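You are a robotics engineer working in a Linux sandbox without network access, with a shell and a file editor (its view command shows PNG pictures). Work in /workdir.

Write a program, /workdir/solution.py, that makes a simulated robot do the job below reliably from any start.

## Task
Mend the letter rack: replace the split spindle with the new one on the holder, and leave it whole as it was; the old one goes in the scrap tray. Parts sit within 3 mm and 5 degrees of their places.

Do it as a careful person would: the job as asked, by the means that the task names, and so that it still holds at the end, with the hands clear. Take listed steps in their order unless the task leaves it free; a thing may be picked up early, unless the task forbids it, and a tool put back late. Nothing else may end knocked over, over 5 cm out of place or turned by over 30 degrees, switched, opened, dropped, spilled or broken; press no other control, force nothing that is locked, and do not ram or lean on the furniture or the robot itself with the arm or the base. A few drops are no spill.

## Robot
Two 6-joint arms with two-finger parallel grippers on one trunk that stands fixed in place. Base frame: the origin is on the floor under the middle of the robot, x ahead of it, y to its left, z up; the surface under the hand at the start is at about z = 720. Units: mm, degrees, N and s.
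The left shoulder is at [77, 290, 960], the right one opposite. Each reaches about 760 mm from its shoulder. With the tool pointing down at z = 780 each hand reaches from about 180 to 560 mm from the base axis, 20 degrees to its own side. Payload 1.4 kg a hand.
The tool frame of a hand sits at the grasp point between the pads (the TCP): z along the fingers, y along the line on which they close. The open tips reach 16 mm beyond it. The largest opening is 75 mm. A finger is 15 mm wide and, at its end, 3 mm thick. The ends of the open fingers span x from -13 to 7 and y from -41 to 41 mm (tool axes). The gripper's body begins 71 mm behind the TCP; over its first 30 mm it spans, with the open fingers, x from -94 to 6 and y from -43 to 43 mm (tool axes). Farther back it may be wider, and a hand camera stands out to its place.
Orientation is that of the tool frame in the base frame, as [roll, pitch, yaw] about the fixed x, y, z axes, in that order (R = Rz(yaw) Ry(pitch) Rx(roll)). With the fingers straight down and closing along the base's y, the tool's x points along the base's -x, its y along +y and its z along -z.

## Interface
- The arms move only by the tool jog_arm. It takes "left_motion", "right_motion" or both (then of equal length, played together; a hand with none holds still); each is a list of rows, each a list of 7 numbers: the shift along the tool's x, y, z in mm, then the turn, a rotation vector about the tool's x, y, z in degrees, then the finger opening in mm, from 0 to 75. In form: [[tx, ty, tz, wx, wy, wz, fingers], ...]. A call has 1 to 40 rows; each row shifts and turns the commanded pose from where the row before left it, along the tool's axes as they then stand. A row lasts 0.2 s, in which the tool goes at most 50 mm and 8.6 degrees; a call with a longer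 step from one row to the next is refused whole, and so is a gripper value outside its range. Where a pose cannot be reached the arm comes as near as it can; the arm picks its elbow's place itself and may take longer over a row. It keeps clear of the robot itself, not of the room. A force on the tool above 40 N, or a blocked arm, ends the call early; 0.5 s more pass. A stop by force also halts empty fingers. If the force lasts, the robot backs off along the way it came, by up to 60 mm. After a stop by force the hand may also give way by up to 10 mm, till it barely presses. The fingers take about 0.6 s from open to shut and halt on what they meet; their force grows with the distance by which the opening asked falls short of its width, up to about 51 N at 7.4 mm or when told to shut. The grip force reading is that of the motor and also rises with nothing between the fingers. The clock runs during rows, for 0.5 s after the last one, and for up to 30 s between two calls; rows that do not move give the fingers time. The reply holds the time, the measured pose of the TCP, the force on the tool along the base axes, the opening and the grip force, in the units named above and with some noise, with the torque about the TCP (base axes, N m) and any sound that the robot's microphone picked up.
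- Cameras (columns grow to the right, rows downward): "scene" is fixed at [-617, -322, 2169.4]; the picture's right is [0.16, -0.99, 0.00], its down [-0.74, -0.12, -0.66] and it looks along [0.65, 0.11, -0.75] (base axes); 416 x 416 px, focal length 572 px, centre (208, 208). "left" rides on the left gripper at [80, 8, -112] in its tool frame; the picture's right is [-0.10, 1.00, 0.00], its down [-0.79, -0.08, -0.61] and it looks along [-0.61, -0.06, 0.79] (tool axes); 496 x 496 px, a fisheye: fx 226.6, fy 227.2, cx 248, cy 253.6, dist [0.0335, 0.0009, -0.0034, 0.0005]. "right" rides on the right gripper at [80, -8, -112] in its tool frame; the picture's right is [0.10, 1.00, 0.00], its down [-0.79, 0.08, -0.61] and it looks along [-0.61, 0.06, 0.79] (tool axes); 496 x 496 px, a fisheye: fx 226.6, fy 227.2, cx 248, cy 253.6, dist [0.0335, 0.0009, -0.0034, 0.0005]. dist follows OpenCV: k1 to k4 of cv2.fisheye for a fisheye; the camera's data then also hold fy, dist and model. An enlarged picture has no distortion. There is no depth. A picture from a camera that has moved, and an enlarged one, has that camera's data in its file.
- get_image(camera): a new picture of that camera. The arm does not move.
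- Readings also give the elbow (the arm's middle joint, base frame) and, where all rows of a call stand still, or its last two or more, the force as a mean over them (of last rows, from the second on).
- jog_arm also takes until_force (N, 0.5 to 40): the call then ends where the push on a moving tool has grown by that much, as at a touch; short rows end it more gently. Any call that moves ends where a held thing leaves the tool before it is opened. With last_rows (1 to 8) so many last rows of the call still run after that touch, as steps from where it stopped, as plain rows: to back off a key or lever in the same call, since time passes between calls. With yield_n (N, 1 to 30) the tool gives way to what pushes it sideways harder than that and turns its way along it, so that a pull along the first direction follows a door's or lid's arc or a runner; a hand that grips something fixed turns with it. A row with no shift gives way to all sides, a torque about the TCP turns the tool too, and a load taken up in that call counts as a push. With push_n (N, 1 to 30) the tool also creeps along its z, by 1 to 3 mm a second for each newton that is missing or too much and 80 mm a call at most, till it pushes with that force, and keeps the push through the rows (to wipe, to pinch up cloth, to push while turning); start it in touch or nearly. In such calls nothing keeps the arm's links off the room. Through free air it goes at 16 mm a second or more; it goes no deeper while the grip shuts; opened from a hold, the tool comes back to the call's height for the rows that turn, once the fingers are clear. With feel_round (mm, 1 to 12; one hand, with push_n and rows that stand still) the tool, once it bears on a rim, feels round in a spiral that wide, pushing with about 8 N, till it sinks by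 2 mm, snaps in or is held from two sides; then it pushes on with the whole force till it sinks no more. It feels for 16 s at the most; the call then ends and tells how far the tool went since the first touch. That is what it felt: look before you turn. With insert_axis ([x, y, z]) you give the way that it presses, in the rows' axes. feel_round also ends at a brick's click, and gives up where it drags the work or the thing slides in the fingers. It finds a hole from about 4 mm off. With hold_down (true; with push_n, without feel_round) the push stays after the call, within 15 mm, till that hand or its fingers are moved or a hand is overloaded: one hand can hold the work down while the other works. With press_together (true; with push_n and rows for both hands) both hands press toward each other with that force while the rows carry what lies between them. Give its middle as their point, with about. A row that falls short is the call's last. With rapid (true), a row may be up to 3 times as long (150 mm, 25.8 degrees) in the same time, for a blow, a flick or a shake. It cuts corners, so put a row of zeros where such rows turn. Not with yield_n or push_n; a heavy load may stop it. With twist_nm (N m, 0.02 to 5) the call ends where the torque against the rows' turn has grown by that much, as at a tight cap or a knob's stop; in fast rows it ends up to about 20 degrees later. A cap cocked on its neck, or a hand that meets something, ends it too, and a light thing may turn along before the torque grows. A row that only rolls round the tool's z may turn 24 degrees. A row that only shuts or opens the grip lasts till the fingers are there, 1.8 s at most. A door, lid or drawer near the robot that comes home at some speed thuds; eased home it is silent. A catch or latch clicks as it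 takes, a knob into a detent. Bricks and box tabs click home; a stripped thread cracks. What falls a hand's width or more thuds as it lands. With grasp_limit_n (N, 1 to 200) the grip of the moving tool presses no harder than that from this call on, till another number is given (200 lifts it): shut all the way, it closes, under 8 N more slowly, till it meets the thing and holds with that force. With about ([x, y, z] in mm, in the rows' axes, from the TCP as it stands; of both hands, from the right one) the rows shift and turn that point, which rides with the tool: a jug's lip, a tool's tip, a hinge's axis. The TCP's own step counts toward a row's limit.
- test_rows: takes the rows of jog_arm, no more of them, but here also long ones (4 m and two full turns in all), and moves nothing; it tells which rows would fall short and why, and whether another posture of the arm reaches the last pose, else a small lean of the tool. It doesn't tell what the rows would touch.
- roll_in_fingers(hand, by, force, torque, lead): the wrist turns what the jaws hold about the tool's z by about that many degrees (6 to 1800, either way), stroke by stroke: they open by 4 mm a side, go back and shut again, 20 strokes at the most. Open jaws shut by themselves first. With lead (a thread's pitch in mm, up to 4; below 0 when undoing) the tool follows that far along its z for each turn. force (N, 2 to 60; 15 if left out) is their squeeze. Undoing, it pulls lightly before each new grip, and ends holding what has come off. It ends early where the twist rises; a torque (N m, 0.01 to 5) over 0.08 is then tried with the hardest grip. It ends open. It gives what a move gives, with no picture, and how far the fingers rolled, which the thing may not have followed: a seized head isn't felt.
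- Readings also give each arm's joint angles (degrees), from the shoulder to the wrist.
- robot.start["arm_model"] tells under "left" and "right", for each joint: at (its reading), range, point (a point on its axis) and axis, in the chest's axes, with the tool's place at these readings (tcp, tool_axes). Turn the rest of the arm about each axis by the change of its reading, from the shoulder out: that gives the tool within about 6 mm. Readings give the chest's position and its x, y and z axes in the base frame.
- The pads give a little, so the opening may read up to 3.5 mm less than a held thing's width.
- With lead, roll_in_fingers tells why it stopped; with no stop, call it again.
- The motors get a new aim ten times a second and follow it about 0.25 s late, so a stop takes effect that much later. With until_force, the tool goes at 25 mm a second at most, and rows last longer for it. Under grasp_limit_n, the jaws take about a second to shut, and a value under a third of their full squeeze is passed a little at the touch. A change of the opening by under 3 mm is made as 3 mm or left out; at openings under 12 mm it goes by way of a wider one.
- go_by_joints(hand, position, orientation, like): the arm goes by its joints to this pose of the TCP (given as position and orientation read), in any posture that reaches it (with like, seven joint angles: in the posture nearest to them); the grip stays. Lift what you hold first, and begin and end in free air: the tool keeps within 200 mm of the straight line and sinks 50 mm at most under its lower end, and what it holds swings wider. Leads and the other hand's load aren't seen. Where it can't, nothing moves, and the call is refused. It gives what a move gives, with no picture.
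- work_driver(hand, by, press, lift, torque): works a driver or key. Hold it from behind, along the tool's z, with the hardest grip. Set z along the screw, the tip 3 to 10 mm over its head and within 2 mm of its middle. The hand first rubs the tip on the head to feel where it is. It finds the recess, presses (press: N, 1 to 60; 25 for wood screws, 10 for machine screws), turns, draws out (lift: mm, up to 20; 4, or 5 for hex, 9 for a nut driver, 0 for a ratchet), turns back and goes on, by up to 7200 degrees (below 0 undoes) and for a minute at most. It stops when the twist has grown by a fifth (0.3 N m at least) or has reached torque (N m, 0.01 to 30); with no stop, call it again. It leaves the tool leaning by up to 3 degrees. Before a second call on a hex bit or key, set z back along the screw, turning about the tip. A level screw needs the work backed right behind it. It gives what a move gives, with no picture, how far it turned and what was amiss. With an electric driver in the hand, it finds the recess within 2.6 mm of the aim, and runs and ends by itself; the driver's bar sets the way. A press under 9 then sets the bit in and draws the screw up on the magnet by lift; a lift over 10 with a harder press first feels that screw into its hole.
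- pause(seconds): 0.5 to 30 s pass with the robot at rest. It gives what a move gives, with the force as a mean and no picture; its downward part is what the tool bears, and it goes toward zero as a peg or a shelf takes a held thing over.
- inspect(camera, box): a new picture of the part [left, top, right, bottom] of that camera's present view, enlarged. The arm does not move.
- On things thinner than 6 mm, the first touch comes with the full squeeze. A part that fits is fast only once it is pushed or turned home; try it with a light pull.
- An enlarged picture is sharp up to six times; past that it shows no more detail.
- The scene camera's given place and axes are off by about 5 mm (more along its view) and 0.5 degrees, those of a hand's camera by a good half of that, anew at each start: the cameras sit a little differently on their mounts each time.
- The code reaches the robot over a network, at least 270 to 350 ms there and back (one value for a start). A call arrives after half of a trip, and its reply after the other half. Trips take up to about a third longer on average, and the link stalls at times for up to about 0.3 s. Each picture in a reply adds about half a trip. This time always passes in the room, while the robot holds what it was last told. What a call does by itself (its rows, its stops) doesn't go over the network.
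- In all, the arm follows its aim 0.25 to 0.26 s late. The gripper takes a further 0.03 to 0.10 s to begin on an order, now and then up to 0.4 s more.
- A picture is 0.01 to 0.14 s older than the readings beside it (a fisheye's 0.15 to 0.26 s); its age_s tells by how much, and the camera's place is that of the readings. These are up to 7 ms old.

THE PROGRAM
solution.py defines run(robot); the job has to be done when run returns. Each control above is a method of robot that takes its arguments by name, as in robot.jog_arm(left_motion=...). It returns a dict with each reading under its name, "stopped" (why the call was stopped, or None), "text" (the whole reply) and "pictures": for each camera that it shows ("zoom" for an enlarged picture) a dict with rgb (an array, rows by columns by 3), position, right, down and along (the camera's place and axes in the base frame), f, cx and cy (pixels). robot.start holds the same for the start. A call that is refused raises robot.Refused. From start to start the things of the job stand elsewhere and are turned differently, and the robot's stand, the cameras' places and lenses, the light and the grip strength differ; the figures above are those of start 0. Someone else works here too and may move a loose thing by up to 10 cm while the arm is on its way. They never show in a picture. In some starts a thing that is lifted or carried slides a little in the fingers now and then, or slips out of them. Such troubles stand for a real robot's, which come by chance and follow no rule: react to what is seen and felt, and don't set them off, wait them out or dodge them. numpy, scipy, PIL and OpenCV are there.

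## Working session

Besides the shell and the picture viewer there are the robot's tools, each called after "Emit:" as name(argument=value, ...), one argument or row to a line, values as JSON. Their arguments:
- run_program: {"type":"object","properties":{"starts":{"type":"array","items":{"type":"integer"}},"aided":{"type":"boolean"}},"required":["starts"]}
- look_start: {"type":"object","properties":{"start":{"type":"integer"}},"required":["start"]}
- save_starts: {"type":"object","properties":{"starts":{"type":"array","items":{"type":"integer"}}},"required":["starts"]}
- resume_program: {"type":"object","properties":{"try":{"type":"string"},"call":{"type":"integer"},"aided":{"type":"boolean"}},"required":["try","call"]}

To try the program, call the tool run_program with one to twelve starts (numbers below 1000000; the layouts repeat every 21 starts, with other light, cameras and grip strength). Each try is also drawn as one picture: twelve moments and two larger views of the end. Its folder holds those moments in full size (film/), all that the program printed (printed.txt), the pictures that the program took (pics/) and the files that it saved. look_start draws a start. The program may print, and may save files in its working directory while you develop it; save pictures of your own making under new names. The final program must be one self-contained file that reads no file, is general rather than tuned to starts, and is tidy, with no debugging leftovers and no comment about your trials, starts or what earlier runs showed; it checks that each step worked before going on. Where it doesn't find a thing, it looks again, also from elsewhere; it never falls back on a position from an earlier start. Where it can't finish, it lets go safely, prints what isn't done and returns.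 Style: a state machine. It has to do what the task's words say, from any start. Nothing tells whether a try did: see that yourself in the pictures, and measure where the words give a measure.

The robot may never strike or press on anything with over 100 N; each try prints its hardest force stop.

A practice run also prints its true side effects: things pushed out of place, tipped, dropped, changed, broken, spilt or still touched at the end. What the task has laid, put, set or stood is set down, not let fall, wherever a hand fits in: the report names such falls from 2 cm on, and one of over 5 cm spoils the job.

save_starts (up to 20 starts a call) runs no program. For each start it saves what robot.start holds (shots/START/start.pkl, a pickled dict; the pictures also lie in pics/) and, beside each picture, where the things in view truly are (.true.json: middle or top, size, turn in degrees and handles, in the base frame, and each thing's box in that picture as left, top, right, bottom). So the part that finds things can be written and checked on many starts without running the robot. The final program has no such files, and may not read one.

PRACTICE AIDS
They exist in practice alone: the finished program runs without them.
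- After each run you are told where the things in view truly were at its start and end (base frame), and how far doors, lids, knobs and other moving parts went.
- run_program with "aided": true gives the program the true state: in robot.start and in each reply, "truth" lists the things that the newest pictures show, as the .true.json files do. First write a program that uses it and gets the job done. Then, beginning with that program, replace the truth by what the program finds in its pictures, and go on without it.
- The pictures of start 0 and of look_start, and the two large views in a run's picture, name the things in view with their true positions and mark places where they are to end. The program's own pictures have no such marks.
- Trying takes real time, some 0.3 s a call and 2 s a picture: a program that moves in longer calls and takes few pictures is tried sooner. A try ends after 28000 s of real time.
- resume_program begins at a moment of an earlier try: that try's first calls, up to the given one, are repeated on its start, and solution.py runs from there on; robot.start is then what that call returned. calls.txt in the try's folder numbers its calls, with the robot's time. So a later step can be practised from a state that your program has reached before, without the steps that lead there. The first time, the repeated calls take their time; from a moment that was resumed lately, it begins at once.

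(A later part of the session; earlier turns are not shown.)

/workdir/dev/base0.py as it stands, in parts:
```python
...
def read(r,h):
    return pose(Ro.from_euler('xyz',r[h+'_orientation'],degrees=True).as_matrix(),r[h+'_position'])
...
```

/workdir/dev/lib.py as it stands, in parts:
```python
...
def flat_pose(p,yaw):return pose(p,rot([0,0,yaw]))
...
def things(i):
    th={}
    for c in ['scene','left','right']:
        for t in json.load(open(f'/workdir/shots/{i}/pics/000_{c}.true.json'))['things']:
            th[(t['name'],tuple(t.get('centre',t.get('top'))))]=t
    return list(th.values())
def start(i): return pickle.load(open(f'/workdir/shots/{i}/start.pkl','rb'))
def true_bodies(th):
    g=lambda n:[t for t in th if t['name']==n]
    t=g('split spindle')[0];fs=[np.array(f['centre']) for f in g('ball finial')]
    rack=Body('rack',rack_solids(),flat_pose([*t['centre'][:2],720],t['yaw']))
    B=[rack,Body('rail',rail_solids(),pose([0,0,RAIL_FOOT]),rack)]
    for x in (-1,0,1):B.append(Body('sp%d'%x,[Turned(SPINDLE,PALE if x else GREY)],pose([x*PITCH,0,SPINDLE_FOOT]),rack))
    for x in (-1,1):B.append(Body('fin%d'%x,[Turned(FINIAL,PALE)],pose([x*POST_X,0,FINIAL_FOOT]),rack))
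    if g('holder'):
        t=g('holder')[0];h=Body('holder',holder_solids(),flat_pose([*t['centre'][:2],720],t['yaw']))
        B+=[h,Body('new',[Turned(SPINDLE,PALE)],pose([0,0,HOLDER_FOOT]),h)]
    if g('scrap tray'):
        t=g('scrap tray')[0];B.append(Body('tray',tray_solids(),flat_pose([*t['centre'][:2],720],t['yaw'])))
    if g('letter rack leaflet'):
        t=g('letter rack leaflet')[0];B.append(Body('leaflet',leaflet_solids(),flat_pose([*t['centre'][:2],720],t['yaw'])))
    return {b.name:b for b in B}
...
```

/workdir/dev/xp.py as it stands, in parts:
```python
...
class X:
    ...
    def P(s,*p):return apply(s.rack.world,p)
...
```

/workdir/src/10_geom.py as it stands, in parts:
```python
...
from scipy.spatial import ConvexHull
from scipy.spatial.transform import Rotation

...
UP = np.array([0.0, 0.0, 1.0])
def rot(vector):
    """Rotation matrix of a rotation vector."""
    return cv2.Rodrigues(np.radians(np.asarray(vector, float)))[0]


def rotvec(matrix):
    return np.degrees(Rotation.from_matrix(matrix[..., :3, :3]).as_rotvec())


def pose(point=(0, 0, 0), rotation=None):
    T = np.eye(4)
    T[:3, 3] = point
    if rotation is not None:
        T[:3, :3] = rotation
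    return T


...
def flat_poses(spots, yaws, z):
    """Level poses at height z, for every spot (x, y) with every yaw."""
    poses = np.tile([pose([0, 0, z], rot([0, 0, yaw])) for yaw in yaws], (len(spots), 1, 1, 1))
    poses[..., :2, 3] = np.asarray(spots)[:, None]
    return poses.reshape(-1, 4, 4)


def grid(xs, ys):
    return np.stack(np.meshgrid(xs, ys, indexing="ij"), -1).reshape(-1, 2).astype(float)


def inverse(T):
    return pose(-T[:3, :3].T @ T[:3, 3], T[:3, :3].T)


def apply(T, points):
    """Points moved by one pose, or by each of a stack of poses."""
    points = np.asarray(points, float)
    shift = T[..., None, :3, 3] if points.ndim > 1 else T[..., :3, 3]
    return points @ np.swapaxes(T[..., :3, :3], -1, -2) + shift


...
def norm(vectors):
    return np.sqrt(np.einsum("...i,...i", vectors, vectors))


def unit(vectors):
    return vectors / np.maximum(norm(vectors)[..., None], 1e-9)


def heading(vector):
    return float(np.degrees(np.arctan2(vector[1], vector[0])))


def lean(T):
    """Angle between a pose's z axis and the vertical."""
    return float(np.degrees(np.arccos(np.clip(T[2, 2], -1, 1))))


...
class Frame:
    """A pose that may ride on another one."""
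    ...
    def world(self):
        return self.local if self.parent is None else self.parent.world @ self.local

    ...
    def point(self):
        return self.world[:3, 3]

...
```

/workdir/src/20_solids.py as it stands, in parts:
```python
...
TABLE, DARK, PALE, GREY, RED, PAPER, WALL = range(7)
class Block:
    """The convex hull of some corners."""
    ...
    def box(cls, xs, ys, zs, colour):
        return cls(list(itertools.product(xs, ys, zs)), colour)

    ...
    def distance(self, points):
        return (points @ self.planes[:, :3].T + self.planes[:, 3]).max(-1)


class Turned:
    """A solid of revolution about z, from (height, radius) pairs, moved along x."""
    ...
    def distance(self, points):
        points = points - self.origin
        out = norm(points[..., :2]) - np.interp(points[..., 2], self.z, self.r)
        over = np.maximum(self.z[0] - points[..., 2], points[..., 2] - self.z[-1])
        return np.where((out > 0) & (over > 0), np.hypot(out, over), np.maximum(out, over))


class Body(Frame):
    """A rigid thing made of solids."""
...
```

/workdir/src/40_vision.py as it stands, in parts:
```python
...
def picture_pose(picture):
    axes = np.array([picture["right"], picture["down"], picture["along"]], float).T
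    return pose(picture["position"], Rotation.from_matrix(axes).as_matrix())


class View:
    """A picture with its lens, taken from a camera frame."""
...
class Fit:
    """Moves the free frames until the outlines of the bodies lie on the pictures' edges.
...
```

```bash
cd /workdir
cat > src/25_kinematics.py <<'EOF'
# ----------------------------------------------------------------------------
# The arms' kinematics
# ----------------------------------------------------------------------------

SIDES = {"left": 1, "right": -1}
JOINTS = [0, 1, 3, 4, 5, 6]
STIFFNESS = np.array([80, 80, 80, 10, 10, 10]) * 1e3 * np.pi / 180  # N mm per degree


def hand_rotation(azimuth, tilt, roll=0.0):
    """Fingers leaning from straight down by tilt towards azimuth; they close level when roll is 0."""
    return rot([0, 0, azimuth]) @ rot([0, -tilt, 0]) @ np.diag([-1.0, 1, -1]) @ rot([0, 0, roll])


class Arm:
    """Forward and inverse kinematics, from the robot's own description of an arm."""

    def __init__(self, start, name):
        model = start["arm_model"][name]
        chest = pose(start["chest position"], np.array(start["chest axes"]).T)
        self.side = SIDES[name]
        self.at = np.array(model["at"])[JOINTS]
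        self.limits = np.array(model["range"])[JOINTS]
        points = apply(chest, np.array(model["point"])[JOINTS])
        axes = unit(np.array(model["axis"])[JOINTS]) @ chest[:3, :3].T
        self.screws = np.zeros((6, 4, 4))
        self.screws[:, :3, :3] = np.cross(np.eye(3), axes[:, None])
        self.screws[:, :3, 3] = np.cross(points, axes)
        self.tool = chest @ pose(model["tcp"], nearest_rotation(model["tool_axes"]))
        square = [0, 0, 90, 90, 90, 0]
        points = np.array([apply(T, point) for T, point in zip(self._links(square), points)])
        self.base = np.r_[points[0, :2], points[1, 2]]
        self.offset = points[1, 0] - points[0, 0]
        self.upper = points[2, 2] - points[1, 2]
        self.fore = (points[3] - points[2])[[0, 2]]
        self.link = points[3, 2] - points[4, 2]
        self.wrist = apply(inverse(self.forward(square)), np.r_[points[5, :2], points[4, 2]])

    def _links(self, angles):
        turns = np.moveaxis(np.radians(angles - self.at), -1, 0)[..., None, None]
        return list(itertools.accumulate((np.eye(4) + np.sin(turn) * screw + (1 - np.cos(turn)) * (screw @ screw)
                                          for turn, screw in zip(turns, self.screws)), np.matmul))

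    def forward(self, angles):
        return self._links(angles)[-1] @ self.tool

    def solve(self, T):
        """Joint angles for poses, the least room to a joint's end (below 0: out of reach), and the
        places of the elbow, the two wrist joints and the wrist's motor."""
        R = T[..., :3, :3]
        wrist = T[..., :3, 3] + R @ self.wrist - self.base
        out = unit(wrist * [1, 1, 0])
        fingers = R[..., 2]
        pitch = np.arctan2((fingers * out).sum(-1), -fingers[..., 2])
        aside = np.arcsin(np.clip((fingers * np.cross(UP, out)).sum(-1), -1, 1))
        far = norm(wrist[..., :2]) - self.offset - self.link * np.sin(pitch)
        high = wrist[..., 2] + self.link * np.cos(pitch)
        fore = norm(self.fore)
        cosine = (far ** 2 + high ** 2 - self.upper ** 2 - fore ** 2) / (2 * self.upper * fore)
        bend = np.arccos(np.clip(cosine, -1, 1))
        shoulder = np.arctan2(far, high) - np.arctan2(fore * np.sin(bend), self.upper + fore * np.cos(bend))
        elbow = bend + np.arctan2(self.fore[1], self.fore[0])
        axis = out * np.cos(pitch)[..., None] + UP * np.sin(pitch)[..., None]
        roll = np.arctan2((R[..., 1] * axis).sum(-1), -(R[..., 0] * axis).sum(-1))
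        angles = np.degrees(np.stack([
            -self.side * np.arctan2(out[..., 1], out[..., 0]), shoulder, elbow,
            np.pi - pitch - shoulder - elbow, np.pi / 2 + self.side * aside, -self.side * roll], -1))
        room = np.minimum(angles - self.limits[:, 0], self.limits[:, 1] - angles).min(-1)
        room = np.minimum(room, (np.degrees(bend) - 14) / 2 - 100 * np.maximum(cosine - 1, 0))
        spots = [(self.upper * np.sin(shoulder), self.upper * np.cos(shoulder)), (far, high)]
        joints = [out * (self.offset + a)[..., None] + UP * b[..., None] for a, b in spots]
        return angles, room, np.stack([*joints, wrist, wrist + 62 * axis], -2) + self.base

    def give(self, angles, point, force):
        """How far the joints' aims must lead for the hand to push with a force at a point of the tool."""
        moved = apply(self.forward(angles[..., None, :] + 0.01 * np.eye(7, 6)), point)
        return (moved[..., :6, :] - moved[..., 6:, :]) @ force / np.radians(0.01) / STIFFNESS


EOF
rm src/50_kinematics.py
python3 - <<'EOF'
p='/workdir/src/10_geom.py';s=open(p).read()
s=s.replace('''def pose(point''','''def nearest_rotation(axes):
    return Rotation.from_matrix(np.array(axes, float).T).as_matrix()


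def pose(point''',1)
s=s.replace('''def heading(vector):''','''def turn_between(A, B):
    """The angle between the orientations of poses."""
    return np.degrees(np.arccos(np.clip(((A[..., :3, :3] * B[..., :3, :3]).sum((-1, -2)) - 1) / 2, -1, 1)))


def heading(vector):''')
s=s.replace("from scipy.spatial.transform","from scipy.spatial.distance import cdist\nfrom scipy.spatial.transform")
open(p,'w').write(s)
p='/workdir/src/40_vision.py';s=open(p).read()
s=s.replace('''    axes = np.array([picture["right"], picture["down"], picture["along"]], float).T
    return pose(picture["position"], Rotation.from_matrix(axes).as_matrix())
''','''    return pose(picture["position"], nearest_rotation([picture["right"], picture["down"], picture["along"]]))
''')
open(p,'w').write(s)
EOF
cat > src/30_models.py <<'EOF'
# ----------------------------------------------------------------------------
# The things of the job. The rack's origin is on the table under its middle
# spindle, with x along the rail and y towards the back board.
# ----------------------------------------------------------------------------

TABLE_Z = 720.0
PITCH = 37.0
POST_X = 74.0
RACK_END = 92.4
SPINDLE_FOOT = 6.0
RAIL_FOOT, RAIL_TOP = 78.0, 90.0
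FINIAL_FOOT = 90.2
HOLDER_FOOT = 10.0
TRAY_FLOOR = 4.0
BALL_Z, BALL_R = 15.1, 10.5

HALF_SPINDLE = [(0, 2.4), (3, 4), (12, 4), (12, 6.5), (15, 6.5), (17, 4.6), (21, 7.2), (25, 4.6), (38, 7.25)]
SPINDLE = HALF_SPINDLE + [(42, 7.5)] + [(84 - z, r) for z, r in HALF_SPINDLE[::-1]]
POST = [(z + SPINDLE_FOOT, r) for z, r in SPINDLE[3:-2]] + [(100, 4), (102, 2.8)]
FINIAL = [(0, 8.2), (2.4, 8.8), (6.3, 6.7)] + [
    (BALL_Z + BALL_R * np.sin(a), BALL_R * np.cos(a)) for a in np.radians(np.linspace(-45, 90, 10))]
ALL_ROUND = flat_poses([(0, 0)], range(0, 360, 15), 0)


class Thing(Body):
    """Something on the table. rests lists how it can lie there: a pose, and the yaws that look different."""

    def __init__(self, name, solids, rests, margin=0.0):
        super().__init__(name, solids)
        self.rests = rests
        self.margin = margin
        self.known = False

    @property
    def root(self):
        """The thing that this one sits in, or itself."""
        return self.parent if isinstance(self.parent, Thing) else self

    def sit(self, host, seat):
        self.parent, self.local, self.known = host, seat, True


def upright(period):
    return [(np.eye(4), range(0, period, 15))]


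def make_rack():
    board = [(x, 103.5 - 19.6 * (x / 84.8) ** 2) for x in np.linspace(-84.8, 84.8, 13)]
    board += [(-84.8, 17.6), (84.8, 17.6)]
    return Thing("rack", [Block.box((-RACK_END, RACK_END), (-15.5, 72), (0, 17.6), DARK),
                          Block([(x, y, z) for x, z in board for y in (57.7, 67.2)], DARK),
                          Turned(POST, DARK, -POST_X), Turned(POST, DARK, POST_X)], upright(360))


def make_holder():
    return Thing("holder", [Block.box((-29.75, 29.75), (-29.75, 29.75), (0, 21.8), PALE)], upright(90))


def make_tray():
    x, y = 74.5, 59.3
    walls = [((-x, x), (side * y, side * (y - 3))) for side in (1, -1)]
    walls += [((side * x, side * (x - 3)), (-y, y)) for side in (1, -1)]
    floor = Block.box((1 - x, x - 1), (1 - y, y - 1), (0, TRAY_FLOOR), RED)
    return Thing("tray", [floor] + [Block.box(xs, ys, (TRAY_FLOOR, 21.3), RED) for xs, ys in walls], upright(180))


def make_leaflet():
    board, foot = [(-96, 0), (-92, 0), (55, 265), (58, 263)], [(-92, 0), (96, 0), (96, 3), (-90, 3)]
    solids = [Block([(x, y, z) for x in (-210, 210) for y, z in section], PAPER) for section in (board, foot)]
    return Thing("leaflet", solids, upright(360), margin=15.0)


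def grasp_pose(point, rotation, pad):
    """The tool pose that has its point pad at a point."""
    return pose(np.array(point) - rotation @ pad, rotation)


class Part(Thing):
    """Something to be handled.

    grasps are (cost, tool pose) in the part's frame, symmetries the poses in which it is the same,
    opening the fingers' gap for taking it, and depth how far it slides into its seat.
    """

    def __init__(self, name, solids, rests, grasps, symmetries, opening, depth):
        super().__init__(name, solids, rests)
        self.grasps, self.symmetries = grasps, symmetries
        self.opening, self.depth = opening, depth
        size = self.box[1] - self.box[0]
        reach = np.eye(3)[size.argmax()] * (size.max() - size[1]) / 2
        centres = np.linspace(self.centre - reach, self.centre + reach, 2 + int(size.max() / 10))
        self.spheres = np.c_[centres, np.full(len(centres), size[1] / 2)]


def make_finial():
    lying = pose([0, 0, BALL_R], rot([0, 82.3, 0])) @ pose([0, 0, -BALL_Z])
    grasps = [((tilt / 50) ** 2 + abs(aside) / 40,
               grasp_pose([0, 0, BALL_Z], hand_rotation(0, tilt) @ rot([aside, 0, 0]), [-2.5, 0, 8.5]))
              for tilt in range(-24, 100, 12) for aside in (-10, 0, 10)]
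    return Part("finial", [Turned(FINIAL, PALE)], [(np.eye(4), [0]), (lying, range(0, 360, 15))],
                grasps, ALL_ROUND, opening=38, depth=12)


def make_spindle(name, colour):
    lying = pose([0, 0, 7.5], rot([0, 90, 0])) @ pose([0, 0, -42])
    grips = [(0.0, 63, [-2, 0, 8.5]), (0.3, 63, [-1, 0, 11]), (0.4, 77, [-2, 0, 9])]
    grasps = [(cost + ((tilt - 25) / 50) ** 2, grasp_pose([0, 0, height], hand_rotation(0, tilt), pad))
              for tilt in range(-20, 100, 10) for cost, height, pad in grips]
    symmetries = np.concatenate([ALL_ROUND, pose([0, 0, 84], rot([0, 180, 0])) @ ALL_ROUND])
    return Part(name, [Turned(SPINDLE, colour)], [(lying, range(0, 180, 15))],
                grasps, symmetries, opening=28, depth=12)


def make_rail():
    grasps = [((tilt / 45) ** 2 + abs(x) / 80,
               grasp_pose([x, 0, 2.5], hand_rotation(0, tilt), [-4.8 if tilt < 0 else 6.4, 0, 16]))
              for tilt in range(-20, 60, 10) for x in (-45, -25, -5, 15, 35)]
    return Part("rail", [Block.box((-88.9, 88.9), (-9.85, 9.85), (0.1, 11.85), DARK)], upright(180),
                grasps, flat_poses([(0, 0)], (0, 180), 0), opening=40, depth=24)


# ----------------------------------------------------------------------------
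# The robot's own shape
# ----------------------------------------------------------------------------

# A finger's sections: z, the x of its back, and the y of its inner and outer face.
FINGER = np.array([(-54, -71, 4, 26.2), (-15, -33.3, 1.3, 9.2), (-5, -24.2, 0.5, 6.4), (3, -17, 0, 5.1),
                   (16, -4.8, 0, 2.8)])
FINGER_FRONT = 6.4


def finger_solids(side):
    rings = [[(x, side * y, z) for x in (FINGER_FRONT, back) for y in faces] for z, back, *faces in FINGER]
    return [Block(a + b, GREY) for a, b in zip(rings, rings[1:])]


def palm_solids():
    """The gripper behind its fingers: carriage and motor."""
    return [Block.box((-92, FINGER_FRONT), (-45, 45), (-82, -53), GREY),
            Block.box((-76, -14), (-30, 30), (-200, -82), GREY)]


def make_beam():
    return Thing("beam", [Block.box((-100, 155), (-420, 420), (820, 880), GREY)], [], margin=10.0)


@functools.lru_cache
def tool_spheres(opening, side):
    """Spheres (x, y, z, radius) that fill a hand, the more amply the farther they are from its tips."""
    spheres = []
    for z in (14.6, 10, 4, -3, -11, -20, -31, -44):
        back, inner, outer = (np.interp(z, FINGER[:, 0], column) for column in FINGER.T[1:])
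        radius, y = (outer - inner) / 2, (opening + inner + outer) / 2
        count = 2 + int((FINGER_FRONT - back) / (2 * radius + 6))
        spheres += [(x, sign * y, z, radius + (14.6 - z) / 20) for sign in (1, -1)
                    for x in np.linspace(back + radius, FINGER_FRONT - radius, count)]
    spheres += [(x, y, -77, 26) for x, y in grid((-76, -44, -12), (-27, 0, 27))]
    spheres += [(-44, 0, z, 38) for z in (-110, -140)]
    spheres += [(x, 8 * side, -118, radius) for x, radius in ((5, 15), (30, 15), (55, 15), (82, 24))]
    return np.array(spheres)


EOF
sed -i '1s/^/import functools\n/' src/10_geom.py
cat > src/60_hand.py <<'EOF'
# ----------------------------------------------------------------------------
# A hand: where it truly is, what it holds and what it has been told
# ----------------------------------------------------------------------------

PADS = (-2, 0, 8)

# Spheres round an arm, as blends of its elbow, two wrist joints and wrist motor, with their radii.
ARM_SPHERES = np.array([(1, 0, 0, 0, 60), (0.75, 0.25, 0, 0, 65), (0.5, 0.5, 0, 0, 58), (0.25, 0.75, 0, 0, 50),
                        (0, 1, 0, 0, 48), (0, 0, 1, 0, 44), (0, 0, 0, 1, 46)])


class Hand(Frame):
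    """The true tool frame: the readings, corrected by joint errors that the pictures reveal."""

    def __init__(self, start, name):
        super().__init__()
        self.name = name
        self.arm = Arm(start, name)
        self.errors = np.zeros(6)
        self.mount = Frame(None, self)
        self.grip = Frame(pose(PADS), self)
        self.held = None
        self.fingers = [Body("finger", finger_solids(side), None, self) for side in (1, -1)]
        self.palm = Body("palm", palm_solids(), None, self)
        self.take(start)
        self.command, self.opening = self.read, self.gap
        self.camera = Frame(inverse(self.read) @ picture_pose(start["pictures"][name]), self.mount)
        self.lens = View(start["pictures"][name], self.camera)
        Fit([self.lens], self.fingers, {self.mount: (3, 3, 3, 0, 0, 0)}, hiding=[self.palm])
        self.home = pose([290, 320 * self.arm.side, 1030], hand_rotation(5 * self.arm.side, 25))

    def take(self, reply):
        """Takes over the readings of a reply."""
        rotation = Rotation.from_euler("xyz", reply[self.name + "_orientation"], degrees=True)
        self.read = pose(reply[self.name + "_position"], rotation.as_matrix())
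        self.angles = np.array(reply[self.name + "_joint angles"])[JOINTS]
        self.gap = reply[self.name + "_finger_gap"]
        for side, finger in zip((1, -1), self.fingers):
            finger.local = pose([0, side * self.gap / 2, 0])
        self._origin = self.read @ inverse(self.arm.forward(self.angles))
        self.adjust(self.errors, 0.0)

    def state(self):
        return self.errors

    def adjust(self, state, change):
        self.errors = state + change
        self.local = self._origin @ self.arm.forward(self.angles + self.errors)

    @property
    def bodies(self):
        return [*self.fingers, self.palm]

    @property
    def lag(self):
        """How far the hand stands above its command."""
        return self.read[2, 3] - self.command[2, 3]

    def spheres(self, poses, opening, loaded=False):
        """Centres and radii of spheres that fill the hand and arm at each pose."""
        own = tool_spheres(round(opening), self.arm.side)
        if loaded and self.held:
            in_hand = inverse(self.world) @ self.held.world
            own = np.r_[own, np.c_[apply(in_hand, self.held.spheres[:, :3]), self.held.spheres[:, 3]]]
        arm = ARM_SPHERES[:, :4] @ self.arm.solve(poses)[2]
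        return np.concatenate([apply(poses, own[:, :3]), arm], -2), np.r_[own[:, 3], ARM_SPHERES[:, 4]]

    def rows(self, commands):
        """Rows of jog_arm that lead through the commanded poses."""
        steps = [inverse(a) @ b for a, b in zip([self.command, *commands], commands)]
        return [[*step[:3, 3].tolist(), *rotvec(step).tolist(), float(self.opening)] for step in steps]


EOF
cat > src/70_plan.py <<'EOF'
# ----------------------------------------------------------------------------
# Planning: which hand goes where, how it is turned, and by which way
# ----------------------------------------------------------------------------

HOVER_Z = TABLE_Z + 135
AMPLE = 20.0


class Trouble(Exception):
    """A step cannot be done as planned."""


def clearance(spheres, obstacles):
    """For each set of spheres, its least distance from the table and the obstacles, up to AMPLE."""
    centres, radii = spheres
    gaps = np.minimum(centres[..., 2] - TABLE_Z, AMPLE + radii)
    for thing in obstacles:
        reach = norm(thing.box[1] - thing.centre) + thing.margin + AMPLE
        near = norm(centres - thing.middle) < reach + radii
        if near.any():
            gaps[near] = np.minimum(gaps[near], thing.distance(centres[near]) - thing.margin)
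    return (gaps - radii).min(-1)


def separation(spheres, others):
    """For each set of spheres, its least distance from one other set."""
    centres, radii = spheres
    gaps = (cdist(centres.reshape(-1, 3), others[0]) - others[1]).min(1)
    return (gaps.reshape(centres.shape[:-1]) - radii).min(-1)


def raised(poses, heights):
    poses = poses.copy()
    poses[..., 2, 3] += heights
    return poses


def hover(poses, below=20.0):
    """The poses lifted till a point that far below the tool is clear of everything on the table."""
    return raised(poses, np.maximum(HOVER_Z + below - poses[..., 2, 3], 35))


def scarce(amount, least, enough):
    """A cost that is nothing for enough, 2 for the least that will do, and infinite below that."""
    return np.where(amount < least, np.inf, 2 * (np.maximum(enough - amount, 0) / (enough - least)) ** 2)


def fingertip(poses):
    """The point of the shut fingertips, in the tool frame, that touches a level face."""
    down = np.clip(-5 * poses[..., 2, :3], -1, 1)
    return down * [5.6, 2.8, 0] + [0.8, 0, 16]


def leverage(hold_x):
    """How many times harder than the pull a hand must press on the rail, hold_x towards that post."""
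    return (POST_X + RACK_END) / (hold_x + RACK_END)


class Planner:
    def __init__(self, world):
        self.world = world
        self.hands = world.hands
        self.rng = np.random.default_rng(0)
        self.doubt = 0.0

    def rank(self, hand, poses, costs, opening, without=None, below=20.0, count=1):
        """Costs and indices of the best few poses that the hand can come down to from above."""
        costs = costs + self.doubt * self.rng.random(len(poses))
        costs = costs + scarce(hand.arm.solve(poses)[1], 5, 15)
        order = np.flatnonzero(np.isfinite(costs))
        costs[order] += scarce(hand.arm.solve(hover(poses[order], below))[1], 4, 8)
        order = np.argsort(costs)[:min(np.isfinite(costs).sum(), 3000)]
        obstacles, found = self.world.obstacles(without), []
        for begin in range(0, len(order), 50):
            batch = order[begin:begin + 50]
            if len(found) == count and costs[batch[0]] > found[-1][0]:
                break
            stages = np.array([poses[batch], raised(poses[batch], 15), hover(poses[batch], below)])
            gaps = clearance(hand.spheres(stages, opening), obstacles)
            total = costs[batch] + scarce(gaps[0], 1, 4) / 4 + scarce(gaps[1:].min(0), 1, 6) / 2
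            found = sorted(found + [item for item in zip(total, batch) if np.isfinite(item[0])])[:count]
        return found

    def place(self, hand, part, grasp, targets, costs):
        """The cost, the target's index and the part's pose, for the best way to bring it there."""
        poses = targets[:, None] @ part.symmetries
        costs = np.repeat(costs, len(part.symmetries))
        poses = poses.reshape(-1, 4, 4)
        below = max(20.0, (grasp[2, 3] - part.box[0, 2]))
        for cost, index in self.rank(hand, poses @ grasp, costs, part.opening, part, below):
            return cost, index // len(part.symmetries), poses[index]
        return None

    def picks(self, part, count=1):
        """(cost, hand, symmetry, grasp) for the ways to take a part, the best first."""
        options = []
        for hand in self.hands:
            for cost, grasp in part.grasps:
                poses = part.world @ part.symmetries @ grasp
                options += [(total, hand, part.symmetries[index], grasp)
                            for total, index in self.rank(hand, poses, cost, part.opening, count=count)]
        return sorted(options, key=lambda option: option[0])

    def transfer(self, part, targets, costs):
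        """The hand and its pose on the part for taking it so that it can be brought to a target."""
        best, plan = np.inf, None
        for cost, hand, symmetry, grasp in self.picks(part):
            if cost + costs.min() > best:
                break
            placing = self.place(hand, part, grasp, targets, costs)
            if placing and cost + placing[0] < best:
                best, plan = cost + placing[0], (hand, symmetry @ grasp)
        self.cost = best
        return plan

    def _holds(self, hand, side):
        """Costs, places along the rail and poses for pressing the rack down with shut fingertips."""
        rack = self.world.rack.world
        turns = np.array([pose(rotation=hand_rotation(azimuth, tilt, roll)) for azimuth in range(0, 360, 15)
                          for tilt in range(10, 75, 12) for roll in range(-90, 91, 45)])
        turns[:, :3, 3] = -(turns[:, :3, :3] @ fingertip(turns)[..., None])[..., 0]
        places = np.repeat(PITCH * np.array([1.5, 0.5, -0.5]), len(turns))
        poses = np.tile(turns, (3, 1, 1))
        poses[:, :3, 3] += apply(rack, np.outer(side * places, [1, 0, 0]) + RAIL_TOP * UP)
        angles = hand.arm.solve(poses)[0]
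        lead = hand.arm.give(angles, [0, 0, 16], -14 * UP) * leverage(places)[:, None]
        costs = leverage(places) + (norm(lead) / 30) ** 2
        costs += scarce(hand.arm.solve(hand.arm.forward(angles + lead))[1], 0, 8)
        found = self.rank(hand, raised(poses, 5), costs, 0, count=500)
        order = [index for _, index in found]
        return np.array([cost for cost, _ in found]), places[order], poses[order]

    def pull(self, finial):
        """The pulling hand with its pose on the finial, and the holding hand's place and pose on the rack."""
        side = np.sign(finial.local[0, 3])
        holds = {hand: self._holds(self.world.other(hand), side) for hand in self.hands}
        spheres = {hand: self.world.other(hand).spheres(holds[hand][2], 0) for hand in self.hands}
        best, plan = np.inf, None
        for cost, hand, symmetry, grasp in self.picks(finial, count=4):
            costs, places, poses = holds[hand]
            worth = np.flatnonzero(cost + costs < best)
            if not len(worth):
                continue
            T = finial.world @ symmetry @ grasp
            centres, radii = spheres[hand]
            gaps = [separation((centres[worth], radii), hand.spheres(stage, finial.opening))
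                    for stage in (T, raised(T, 20), hover(T))]
            total = cost + costs[worth] + scarce(np.min(gaps, axis=0), 3, 15)
            if total.min() < best:
                index = worth[total.argmin()]
                best = total.min()
                plan = hand, symmetry @ grasp, places[index], inverse(self.world.rack.world) @ poses[index]
        self.cost = best
        return plan


EOF
cat > src/65_world.py <<'EOF'
class World:
    def __init__(self, start):
        self.hands = [Hand(start, name) for name in SIDES]
        self.beam = make_beam()
        self.rack, self.holder, self.tray, self.leaflet = make_rack(), make_holder(), make_tray(), make_leaflet()
        self.rail, self.finials = make_rail(), [make_finial(), make_finial()]
        self.split, self.new = make_spindle("split spindle", GREY), make_spindle("new spindle", PALE)
        self.sound = [make_spindle("spindle", PALE), make_spindle("spindle", PALE)]
        self.rail.sit(self.rack, pose([0, 0, RAIL_FOOT]))
        self.new.sit(self.holder, pose([0, 0, HOLDER_FOOT]))
        for finial, x in zip(self.finials, (-POST_X, POST_X)):
            finial.sit(self.rack, pose([x, 0, FINIAL_FOOT]))
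        for spindle, x in zip([self.split, *self.sound], (0, -PITCH, PITCH)):
            spindle.sit(self.rack, pose([x, 0, SPINDLE_FOOT]))
        self.things = [self.rack, self.holder, self.tray, self.leaflet, self.rail, self.split, self.new,
                       *self.sound, *self.finials]

    def other(self, hand):
        return self.hands[1 - self.hands.index(hand)]

    def obstacles(self, without=None):
        return [self.beam] + [thing for thing in self.things if thing.root.known and thing is not without]


EOF
cat > dev/layouts.py <<'EOF'
from lib import *
LEAF={1:(783,-2,-87),2:(693,300,-46),3:(734,293,-35),4:(718,254,-41),6:(853,-79,-92),7:(797,-19,-89),11:(637,332,-45),16:(791,32,-87),17:(829,-200,-125),18:(917,-75,-88),20:(840,256,-92)}
def true_world(i):
    th=[]
    for j in (i%21,i%21+21):
        if j<40:th+=things(j)
    W=World(start(i))
    def put(b,n,d=None):
        t=[t for t in th if t['name']==n]
        x,y,a=(*t[0]['centre'][:2],t[0]['yaw']) if t else d
        b.sit(None,flat_pose([x,y,720],a))
    put(W.rack,'split spindle');put(W.holder,'holder');put(W.tray,'scrap tray',(696,-19,51));put(W.leaflet,'letter rack leaflet',LEAF.get(i%21))
    return W
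def desc(h,T):
    q,room,_=h.arm.solve(T);z=T[:3,2]
    return '%s t%2.0f az%4.0f q6%4.0f room%3.0f'%(h.name[0],np.degrees(np.arccos(-z[2])),heading(z),q[5],room)
EOF
cat > dev/t_plan.py <<'EOF'
from layouts import *
import time
for i in range(int(sys.argv[1]),int(sys.argv[2])):
    W=true_world(i);P=Planner(W);t0=time.time();print('--',i)
    for f in W.finials:
        p=P.pull(f)
        print('  pull %.1f'%P.cost,p and (desc(p[0],f.world@p[1]),p[2],desc(W.other(p[0]),W.rack.world@p[3])),'%.1fs'%(time.time()-t0))
    for f in W.finials:f.sit(None,pose([0,0,0]))
    p=P.picks(W.rail);print('  rail',p and ('%.1f'%p[0][0],desc(p[0][1],W.rail.world@p[0][2]@p[0][3])))
    W.rail.sit(None,pose([0,0,0]))
    T=[];C=[]
    for inc in (0,15,25,35,50):
        lay=pose([0,0,max(7.5,42*np.sin(np.radians(inc))+2.4)],rot([0,90-inc,0]))@pose([0,0,-42])
        t=W.tray.world@flat_poses(grid((-24,0,24),(-9,9)),range(0,360,15),TRAY_FLOOR)@lay;T.append(t);C+=[(inc/25)**2]*len(t)
    T=np.concatenate(T);C=np.array(C)
    for part,T,C in ((W.split,T,C),(W.new,W.split.world[None],np.zeros(1))):
        p=P.transfer(part,T,C);out='  %s %.1f'%(part.name,P.cost)
        if p:
            out+=' '+desc(p[0],part.world@p[1])+' h%.0f'%apply(p[1],PADS)[2];c,k,Q=P.place(p[0],part,p[1],T,C)
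            out+=' -> '+desc(p[0],Q@p[1])+' lean %.0f'%lean(Q)
        print(out,'%.1fs'%(time.time()-t0));part.sit(None,pose([0,0,0]))
EOF
cd dev && (python3 t_plan.py 0 11 > /tmp/a & python3 t_plan.py 11 21 > /tmp/b; wait; cat /tmp/a /tmp/b | sed "s/np.float64//; s/'//g")
```

```text
-- 0
  pull 1.8 (l t24 az-102 q6 -64 room 45, (55.5), r t58 az  75 q6-103 room 15) 2.1s
  pull 1.7 (r t12 az 123 q6  88 room 30, (18.5), l t22 az -90 q6  43 room 40) 3.6s
  rail (0.1, l t 0 az   0 q6 -47 room 31)
  split spindle 0.9 l t50 az-102 q6 -55 room 44 h63 -> l t36 az   5 q6 -99 room 19 lean 75 10.0s
  new spindle 0.0 r t20 az -98 q6  97 room 21 h63 -> r t20 az -42 q6  96 room 22 lean 0 10.1s
-- 1
  pull 2.6 (r t26 az  12 q6  23 room 13, (55.5), l t70 az -30 q6  93 room 25) 0.3s
  pull 1.9 (r t16 az  74 q6 -23 room 28, (55.5), l t70 az -90 q6  63 room 13) 0.7s
  rail (0.3, r t20 az  19 q6  -3 room 24)
  split spindle 0.6 r t50 az -56 q6  81 room 23 h63 -> r t28 az  -1 q6 -97 room 17 lean 75 4.1s
  new spindle 0.0 r t20 az-103 q6 102 room 16 h63 -> r t20 az -41 q6  57 room 21 lean 0 4.1s
-- 2
  pull 1.7 (l t24 az -47 q6  -1 room 45, (55.5), r t58 az 105 q6  20 room 32) 1.9s
  pull 1.6 (r t 0 az   0 q6  58 room 24, (55.5), l t58 az -15 q6 -60 room 41) 2.5s
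  rail (0.1, r t 0 az   0 q6  81 room 30)
  split spindle 0.6 l t50 az -47 q6  -1 room 46 h63 -> l t25 az -91 q6  90 room 28 lean 75 10.0s
  new spindle 0.1 r t40 az   9 q6  12 room 23 h63 -> r t40 az -32 q6  81 room 36 lean 0 10.0s
-- 3
  pull 1.7 (l t24 az -78 q6 -47 room 32, (55.5), r t58 az  75 q6  58 room 39) 1.0s
  pull 1.5 (r t12 az 102 q6  96 room 22, (55.5), l t46 az -75 q6  54 room 30) 1.4s
  rail (0.1, r t10 az 102 q6 -64 room 14)
  split spindle 0.6 l t50 az -78 q6 -37 room 38 h63 -> l t25 az-120 q6  53 room 37 lean 75 6.3s
  new spindle 0.0 r t30 az -25 q6  40 room 16 h63 -> r t30 az  -3 q6  39 room 31 lean 0 6.4s
-- 4
  pull 1.7 (l t24 az -48 q6   1 room 30, (55.5), r t58 az 105 q6  -5 room 30) 1.2s
  pull 1.5 (r t 0 az   0 q6  47 room 21, (55.5), l t70 az -15 q6 -69 room 27) 1.6s
  rail (0.1, r t 0 az   0 q6  69 room 29)
  split spindle 0.5 l t40 az -48 q6   0 room 31 h63 -> l t35 az  34 q6-101 room 17 lean 75 5.5s
  new spindle 0.2 l t50 az -18 q6   5 room 16 h63 -> l t50 az -48 q6   0 room 37 lean 0 5.5s
-- 5
  pull 1.8 (r t10 az  59 q6  54 room 13, (55.5), l t70 az -90 q6 -80 room 31) 0.7s
  pull 1.9 (l t 0 az   0 q6 -88 room 28, (18.5), r t58 az  90 q6 -10 room 35) 3.0s
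  rail (0.1, r t 0 az   0 q6  62 room 15)
  split spindle 0.9 l t60 az-106 q6 -71 room 28 h63 -> l t31 az -11 q6-101 room 17 lean 75 10.1s
  new spindle 0.0 r t20 az -99 q6 102 room 16 h63 -> r t20 az -31 q6  68 room 24 lean 0 10.2s
-- 6
  pull 1.6 (l t24 az -86 q6 103 room 15, (55.5), r t46 az  75 q6  56 room 16) 0.4s
  pull 1.8 (r t10 az  19 q6  98 room 14, (55.5), l t46 az -60 q6  61 room 32) 0.8s
  rail (0.5, l t20 az -86 q6 -58 room 13)
  split spindle 0.5 l t40 az -86 q6 -60 room 24 h63 -> l t35 az -75 q6  94 room 19 lean 75 2.6s
  new spindle 0.1 r t40 az -67 q6  80 room 25 h63 -> r t40 az   4 q6  32 room 21 lean 0 2.7s
-- 7
  pull 1.6 (l t24 az -91 q6 102 room 16, (55.5), r t34 az  60 q6  66 room 22) 0.4s
  pull 1.6 (r t12 az 104 q6  97 room 16, (55.5), l t46 az -60 q6  65 room 34) 0.9s
  rail (0.5, l t30 az -91 q6 -60 room 19)
  split spindle 0.5 l t40 az -91 q6 -60 room 24 h63 -> l t35 az  75 q6 -91 room 27 lean 75 2.6s
  new spindle 0.0 r t30 az -66 q6  89 room 15 h63 -> r t30 az  -1 q6  37 room 20 lean 0 2.7s
-- 8
  pull 1.6 (l t24 az-119 q6  76 room 28, (55.5), r t58 az 105 q6-103 room 15) 0.9s
  pull 1.8 (r t 0 az   0 q6  94 room 24, (18.5), l t34 az-105 q6  17 room 30) 2.8s
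  rail (0.1, l t 0 az   0 q6 -72 room 26)
  split spindle 0.6 l t50 az-119 q6 -94 room 24 h63 -> l t25 az-135 q6  41 room 43 lean 75 9.1s
  new spindle 0.0 r t20 az  14 q6   3 room 15 h63 -> r t20 az -29 q6  75 room 27 lean 0 9.1s
-- 9
  pull 1.7 (l t24 az -67 q6 -30 room 41, (55.5), r t58 az  90 q6  44 room 39) 1.6s
  pull 1.5 (r t12 az 113 q6  87 room 28, (55.5), l t46 az -60 q6  71 room 41) 2.1s
  rail (0.1, r t 0 az   0 q6 101 room 17)
  split spindle 0.5 l t40 az -67 q6 -24 room 43 h63 -> l t35 az  46 q6 -92 room 26 lean 75 6.4s
  new spindle 0.1 r t40 az   2 q6  18 room 16 h63 -> r t40 az   8 q6  31 room 44 lean 0 6.4s
-- 10
  pull 1.7 (l t24 az -98 q6 100 room 18, (55.5), r t58 az 105 q6-104 room 14) 1.0s
  pull 1.6 (r t24 az  97 q6 103 room 15, (55.5), l t34 az -60 q6  68 room 37) 1.7s
  rail (0.1, l t10 az -83 q6 -42 room 22)
  split spindle 0.6 l t50 az -83 q6 -42 room 43 h63 -> l t28 az-131 q6  15 room 38 lean 75 8.0s
  new spindle 0.0 r t30 az  21 q6   2 room 14 h63 -> r t30 az   7 q6  34 room 35 lean 0 8.1s
-- 11
  pull 2.0 (l t26 az -22 q6  10 room 17, (55.5), r t70 az  90 q6   1 room 18) 1.4s
  pull 2.0 (r t 0 az   0 q6 -99 room 16, (18.5), l t70 az   0 q6 -13 room 18) 1.8s
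  rail (0.1, r t 0 az   0 q6  33 room 21)
  split spindle 0.6 l t50 az -15 q6  28 room 25 h63 -> l t25 az-107 q6  74 room 29 lean 75 6.5s
  new spindle 0.1 l t40 az -22 q6  -1 room 20 h63 -> l t40 az -30 q6  16 room 21 lean 0 6.5s
-- 12
  pull 1.6 (l t24 az-116 q6  81 room 33, (55.5), r t58 az 105 q6-102 room 16) 1.1s
  pull 1.7 (r t12 az 109 q6 102 room 16, (18.5), l t22 az-105 q6  22 room 30) 2.9s
  rail (0.1, l t 0 az   0 q6 -67 room 28)
  split spindle 0.5 l t40 az-116 q6 -82 room 36 h63 -> l t35 az-111 q6  62 room 46 lean 75 8.1s
  new spindle 0.0 r t30 az -17 q6  37 room 19 h63 -> r t30 az -41 q6  94 room 24 lean 0 8.2s
-- 13
  pull 1.7 (l t12 az-100 q6 101 room 17, (55.5), r t58 az  30 q6  98 room 20) 1.1s
  pull 1.7 (r t12 az 110 q6  92 room 26, (55.5), l t70 az-105 q6-105 room 13) 1.9s
  rail (0.1, l t10 az -85 q6 -45 room 20)
  split spindle 0.6 l t50 az -85 q6 -45 room 41 h63 -> l t25 az 105 q6 -34 room 41 lean 75 9.0s
  new spindle 0.0 r t30 az   8 q6   7 room 15 h63 -> r t30 az -10 q6  51 room 31 lean 0 9.0s
-- 14
  pull 1.7 (l t12 az-118 q6  89 room 16, (18.5), r t22 az  90 q6  24 room 17) 0.9s
  pull 1.5 (r t 0 az   0 q6  89 room 20, (55.5), l t46 az -75 q6  57 room 21) 1.3s
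  rail (0.1, r t 0 az   0 q6  98 room 20)
  split spindle 0.9 l t60 az   2 q6  35 room 34 h63 -> l t31 az  -0 q6 -95 room 17 lean 75 3.3s
  new spindle 0.0 r t20 az -87 q6  96 room 22 h63 -> r t20 az -13 q6  43 room 26 lean 0 3.3s
-- 15
  pull 2.0 (r t16 az  -6 q6  66 room 12, (55.5), l t70 az -60 q6  77 room 34) 0.4s
  pull 1.8 (l t12 az-121 q6  90 room 20, (18.5), r t34 az  90 q6  24 room 21) 1.6s
  rail (0.3, r t20 az -31 q6  63 room 18)
  split spindle 0.9 l t60 az-106 q6 -72 room 16 h63 -> l t31 az -11 q6-101 room 17 lean 75 5.1s
  new spindle 0.0 r t20 az -83 q6  89 room 29 h63 -> r t20 az -16 q6  47 room 21 lean 0 5.2s
-- 16
  pull 1.7 (r t10 az -14 q6 -38 room 17, (55.5), l t70 az  15 q6 -35 room 21) 0.7s
  pull 1.5 (r t12 az  91 q6  93 room 25, (55.5), l t46 az -75 q6  64 room 18) 1.0s
  rail (0.1, r t 0 az   0 q6 -62 room 22)
  split spindle 0.6 l t50 az -89 q6 -38 room 24 h63 -> l t28 az  27 q6-101 room 17 lean 75 4.9s
  new spindle 0.1 r t40 az -25 q6  40 room 15 h63 -> r t40 az  16 q6   8 room 48 lean 0 5.0s
-- 17
  pull 1.9 (l t10 az -46 q6  50 room 15, (55.5), r t70 az  30 q6 -81 room 22) 0.3s
  pull 1.9 (r t24 az  59 q6 -16 room 12, (55.5), l t70 az -60 q6  64 room 38) 0.8s
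  rail (0.1, l t 0 az   0 q6 -96 room 21)
  split spindle 0.9 r t50 az  59 q6 -11 room 22 h63 -> r t36 az  41 q6 104 room 14 lean 75 7.0s
  new spindle 0.2 r t50 az -64 q6  86 room 27 h63 -> r t50 az  59 q6 -11 room 22 lean 0 7.0s
-- 18
  pull 1.8 (l t24 az -98 q6  73 room 24, (55.5), r t46 az  45 q6  92 room 16) 0.3s
  pull 2.0 (l t 0 az   0 q6 -67 room 19, (18.5), r t70 az   0 q6 -12 room 15) 0.8s
  rail (0.1, l t 0 az   0 q6 -76 room 25)
  split spindle 1.1 l t40 az -98 q6 -93 room 25 h63 -> l t52 az -39 q6-100 room 15 lean 65 5.4s
  new spindle 0.3 r t50 az -25 q6  32 room 22 h63 -> r t50 az  67 q6 -15 room 20 lean 0 5.5s
-- 19
  pull 1.9 (r t36 az  19 q6  27 room 42, (55.5), l t46 az-120 q6  -9 room 20) 2.4s
  pull 2.0 (l t16 az -21 q6  46 room 14, (55.5), r t58 az  30 q6  92 room 26) 3.1s
  rail (0.1, l t10 az   4 q6  38 room 20)
  split spindle 0.6 l t50 az   4 q6  37 room 44 h63 -> l t25 az-135 q6  41 room 43 lean 75 8.8s
  new spindle 0.0 r t20 az -24 q6  36 room 15 h63 -> r t20 az  34 q6   7 room 24 lean 0 8.9s
-- 20
  pull 1.6 (l t12 az -98 q6  81 room 26, (55.5), r t70 az  75 q6  32 room 20) 0.3s
  pull 2.0 (l t 0 az   0 q6 -65 room 17, (18.5), r t70 az   0 q6 -13 room 20) 0.8s
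  rail (0.1, l t 0 az   0 q6 -74 room 24)
  split spindle 0.5 l t40 az -98 q6 -90 room 28 h63 -> l t35 az -75 q6  78 room 20 lean 75 3.1s
  new spindle 0.2 r t50 az -19 q6  36 room 19 h63 -> r t50 az  82 q6 -29 room 18 lean 0 3.2s
```

```bash
cd /workdir; ls; ls src dev; wc -l src/*.py
```

```text
dev
pics
runs
shots
solution.py
src
src_v1
start0
view
dev:
base0.py
colstat.py
e1.py
e2.py
e3.py
e4.py
e5.py
e6.py
e7.py
f1.py
f2.py
f3.py
f4.py
kin0.py
last.sh
layouts.py
lib.py
mk.sh
mm.py
mont.py
plot.py
shapefit.py
t_beam.py
t_fr.py
t_ik.py
t_leaf.py
t_plan.py
t_search.py
tab.py
xp.py

src:
10_geom.py
20_solids.py
25_kinematics.py
30_models.py
40_vision.py
45_search.py
60_hand.py
65_world.py
70_plan.py
  123 src/10_geom.py
  129 src/20_solids.py
   79 src/25_kinematics.py
  162 src/30_models.py
  238 src/40_vision.py
   69 src/45_search.py
   73 src/60_hand.py
   24 src/65_world.py
  156 src/70_plan.py
 1053 total
```

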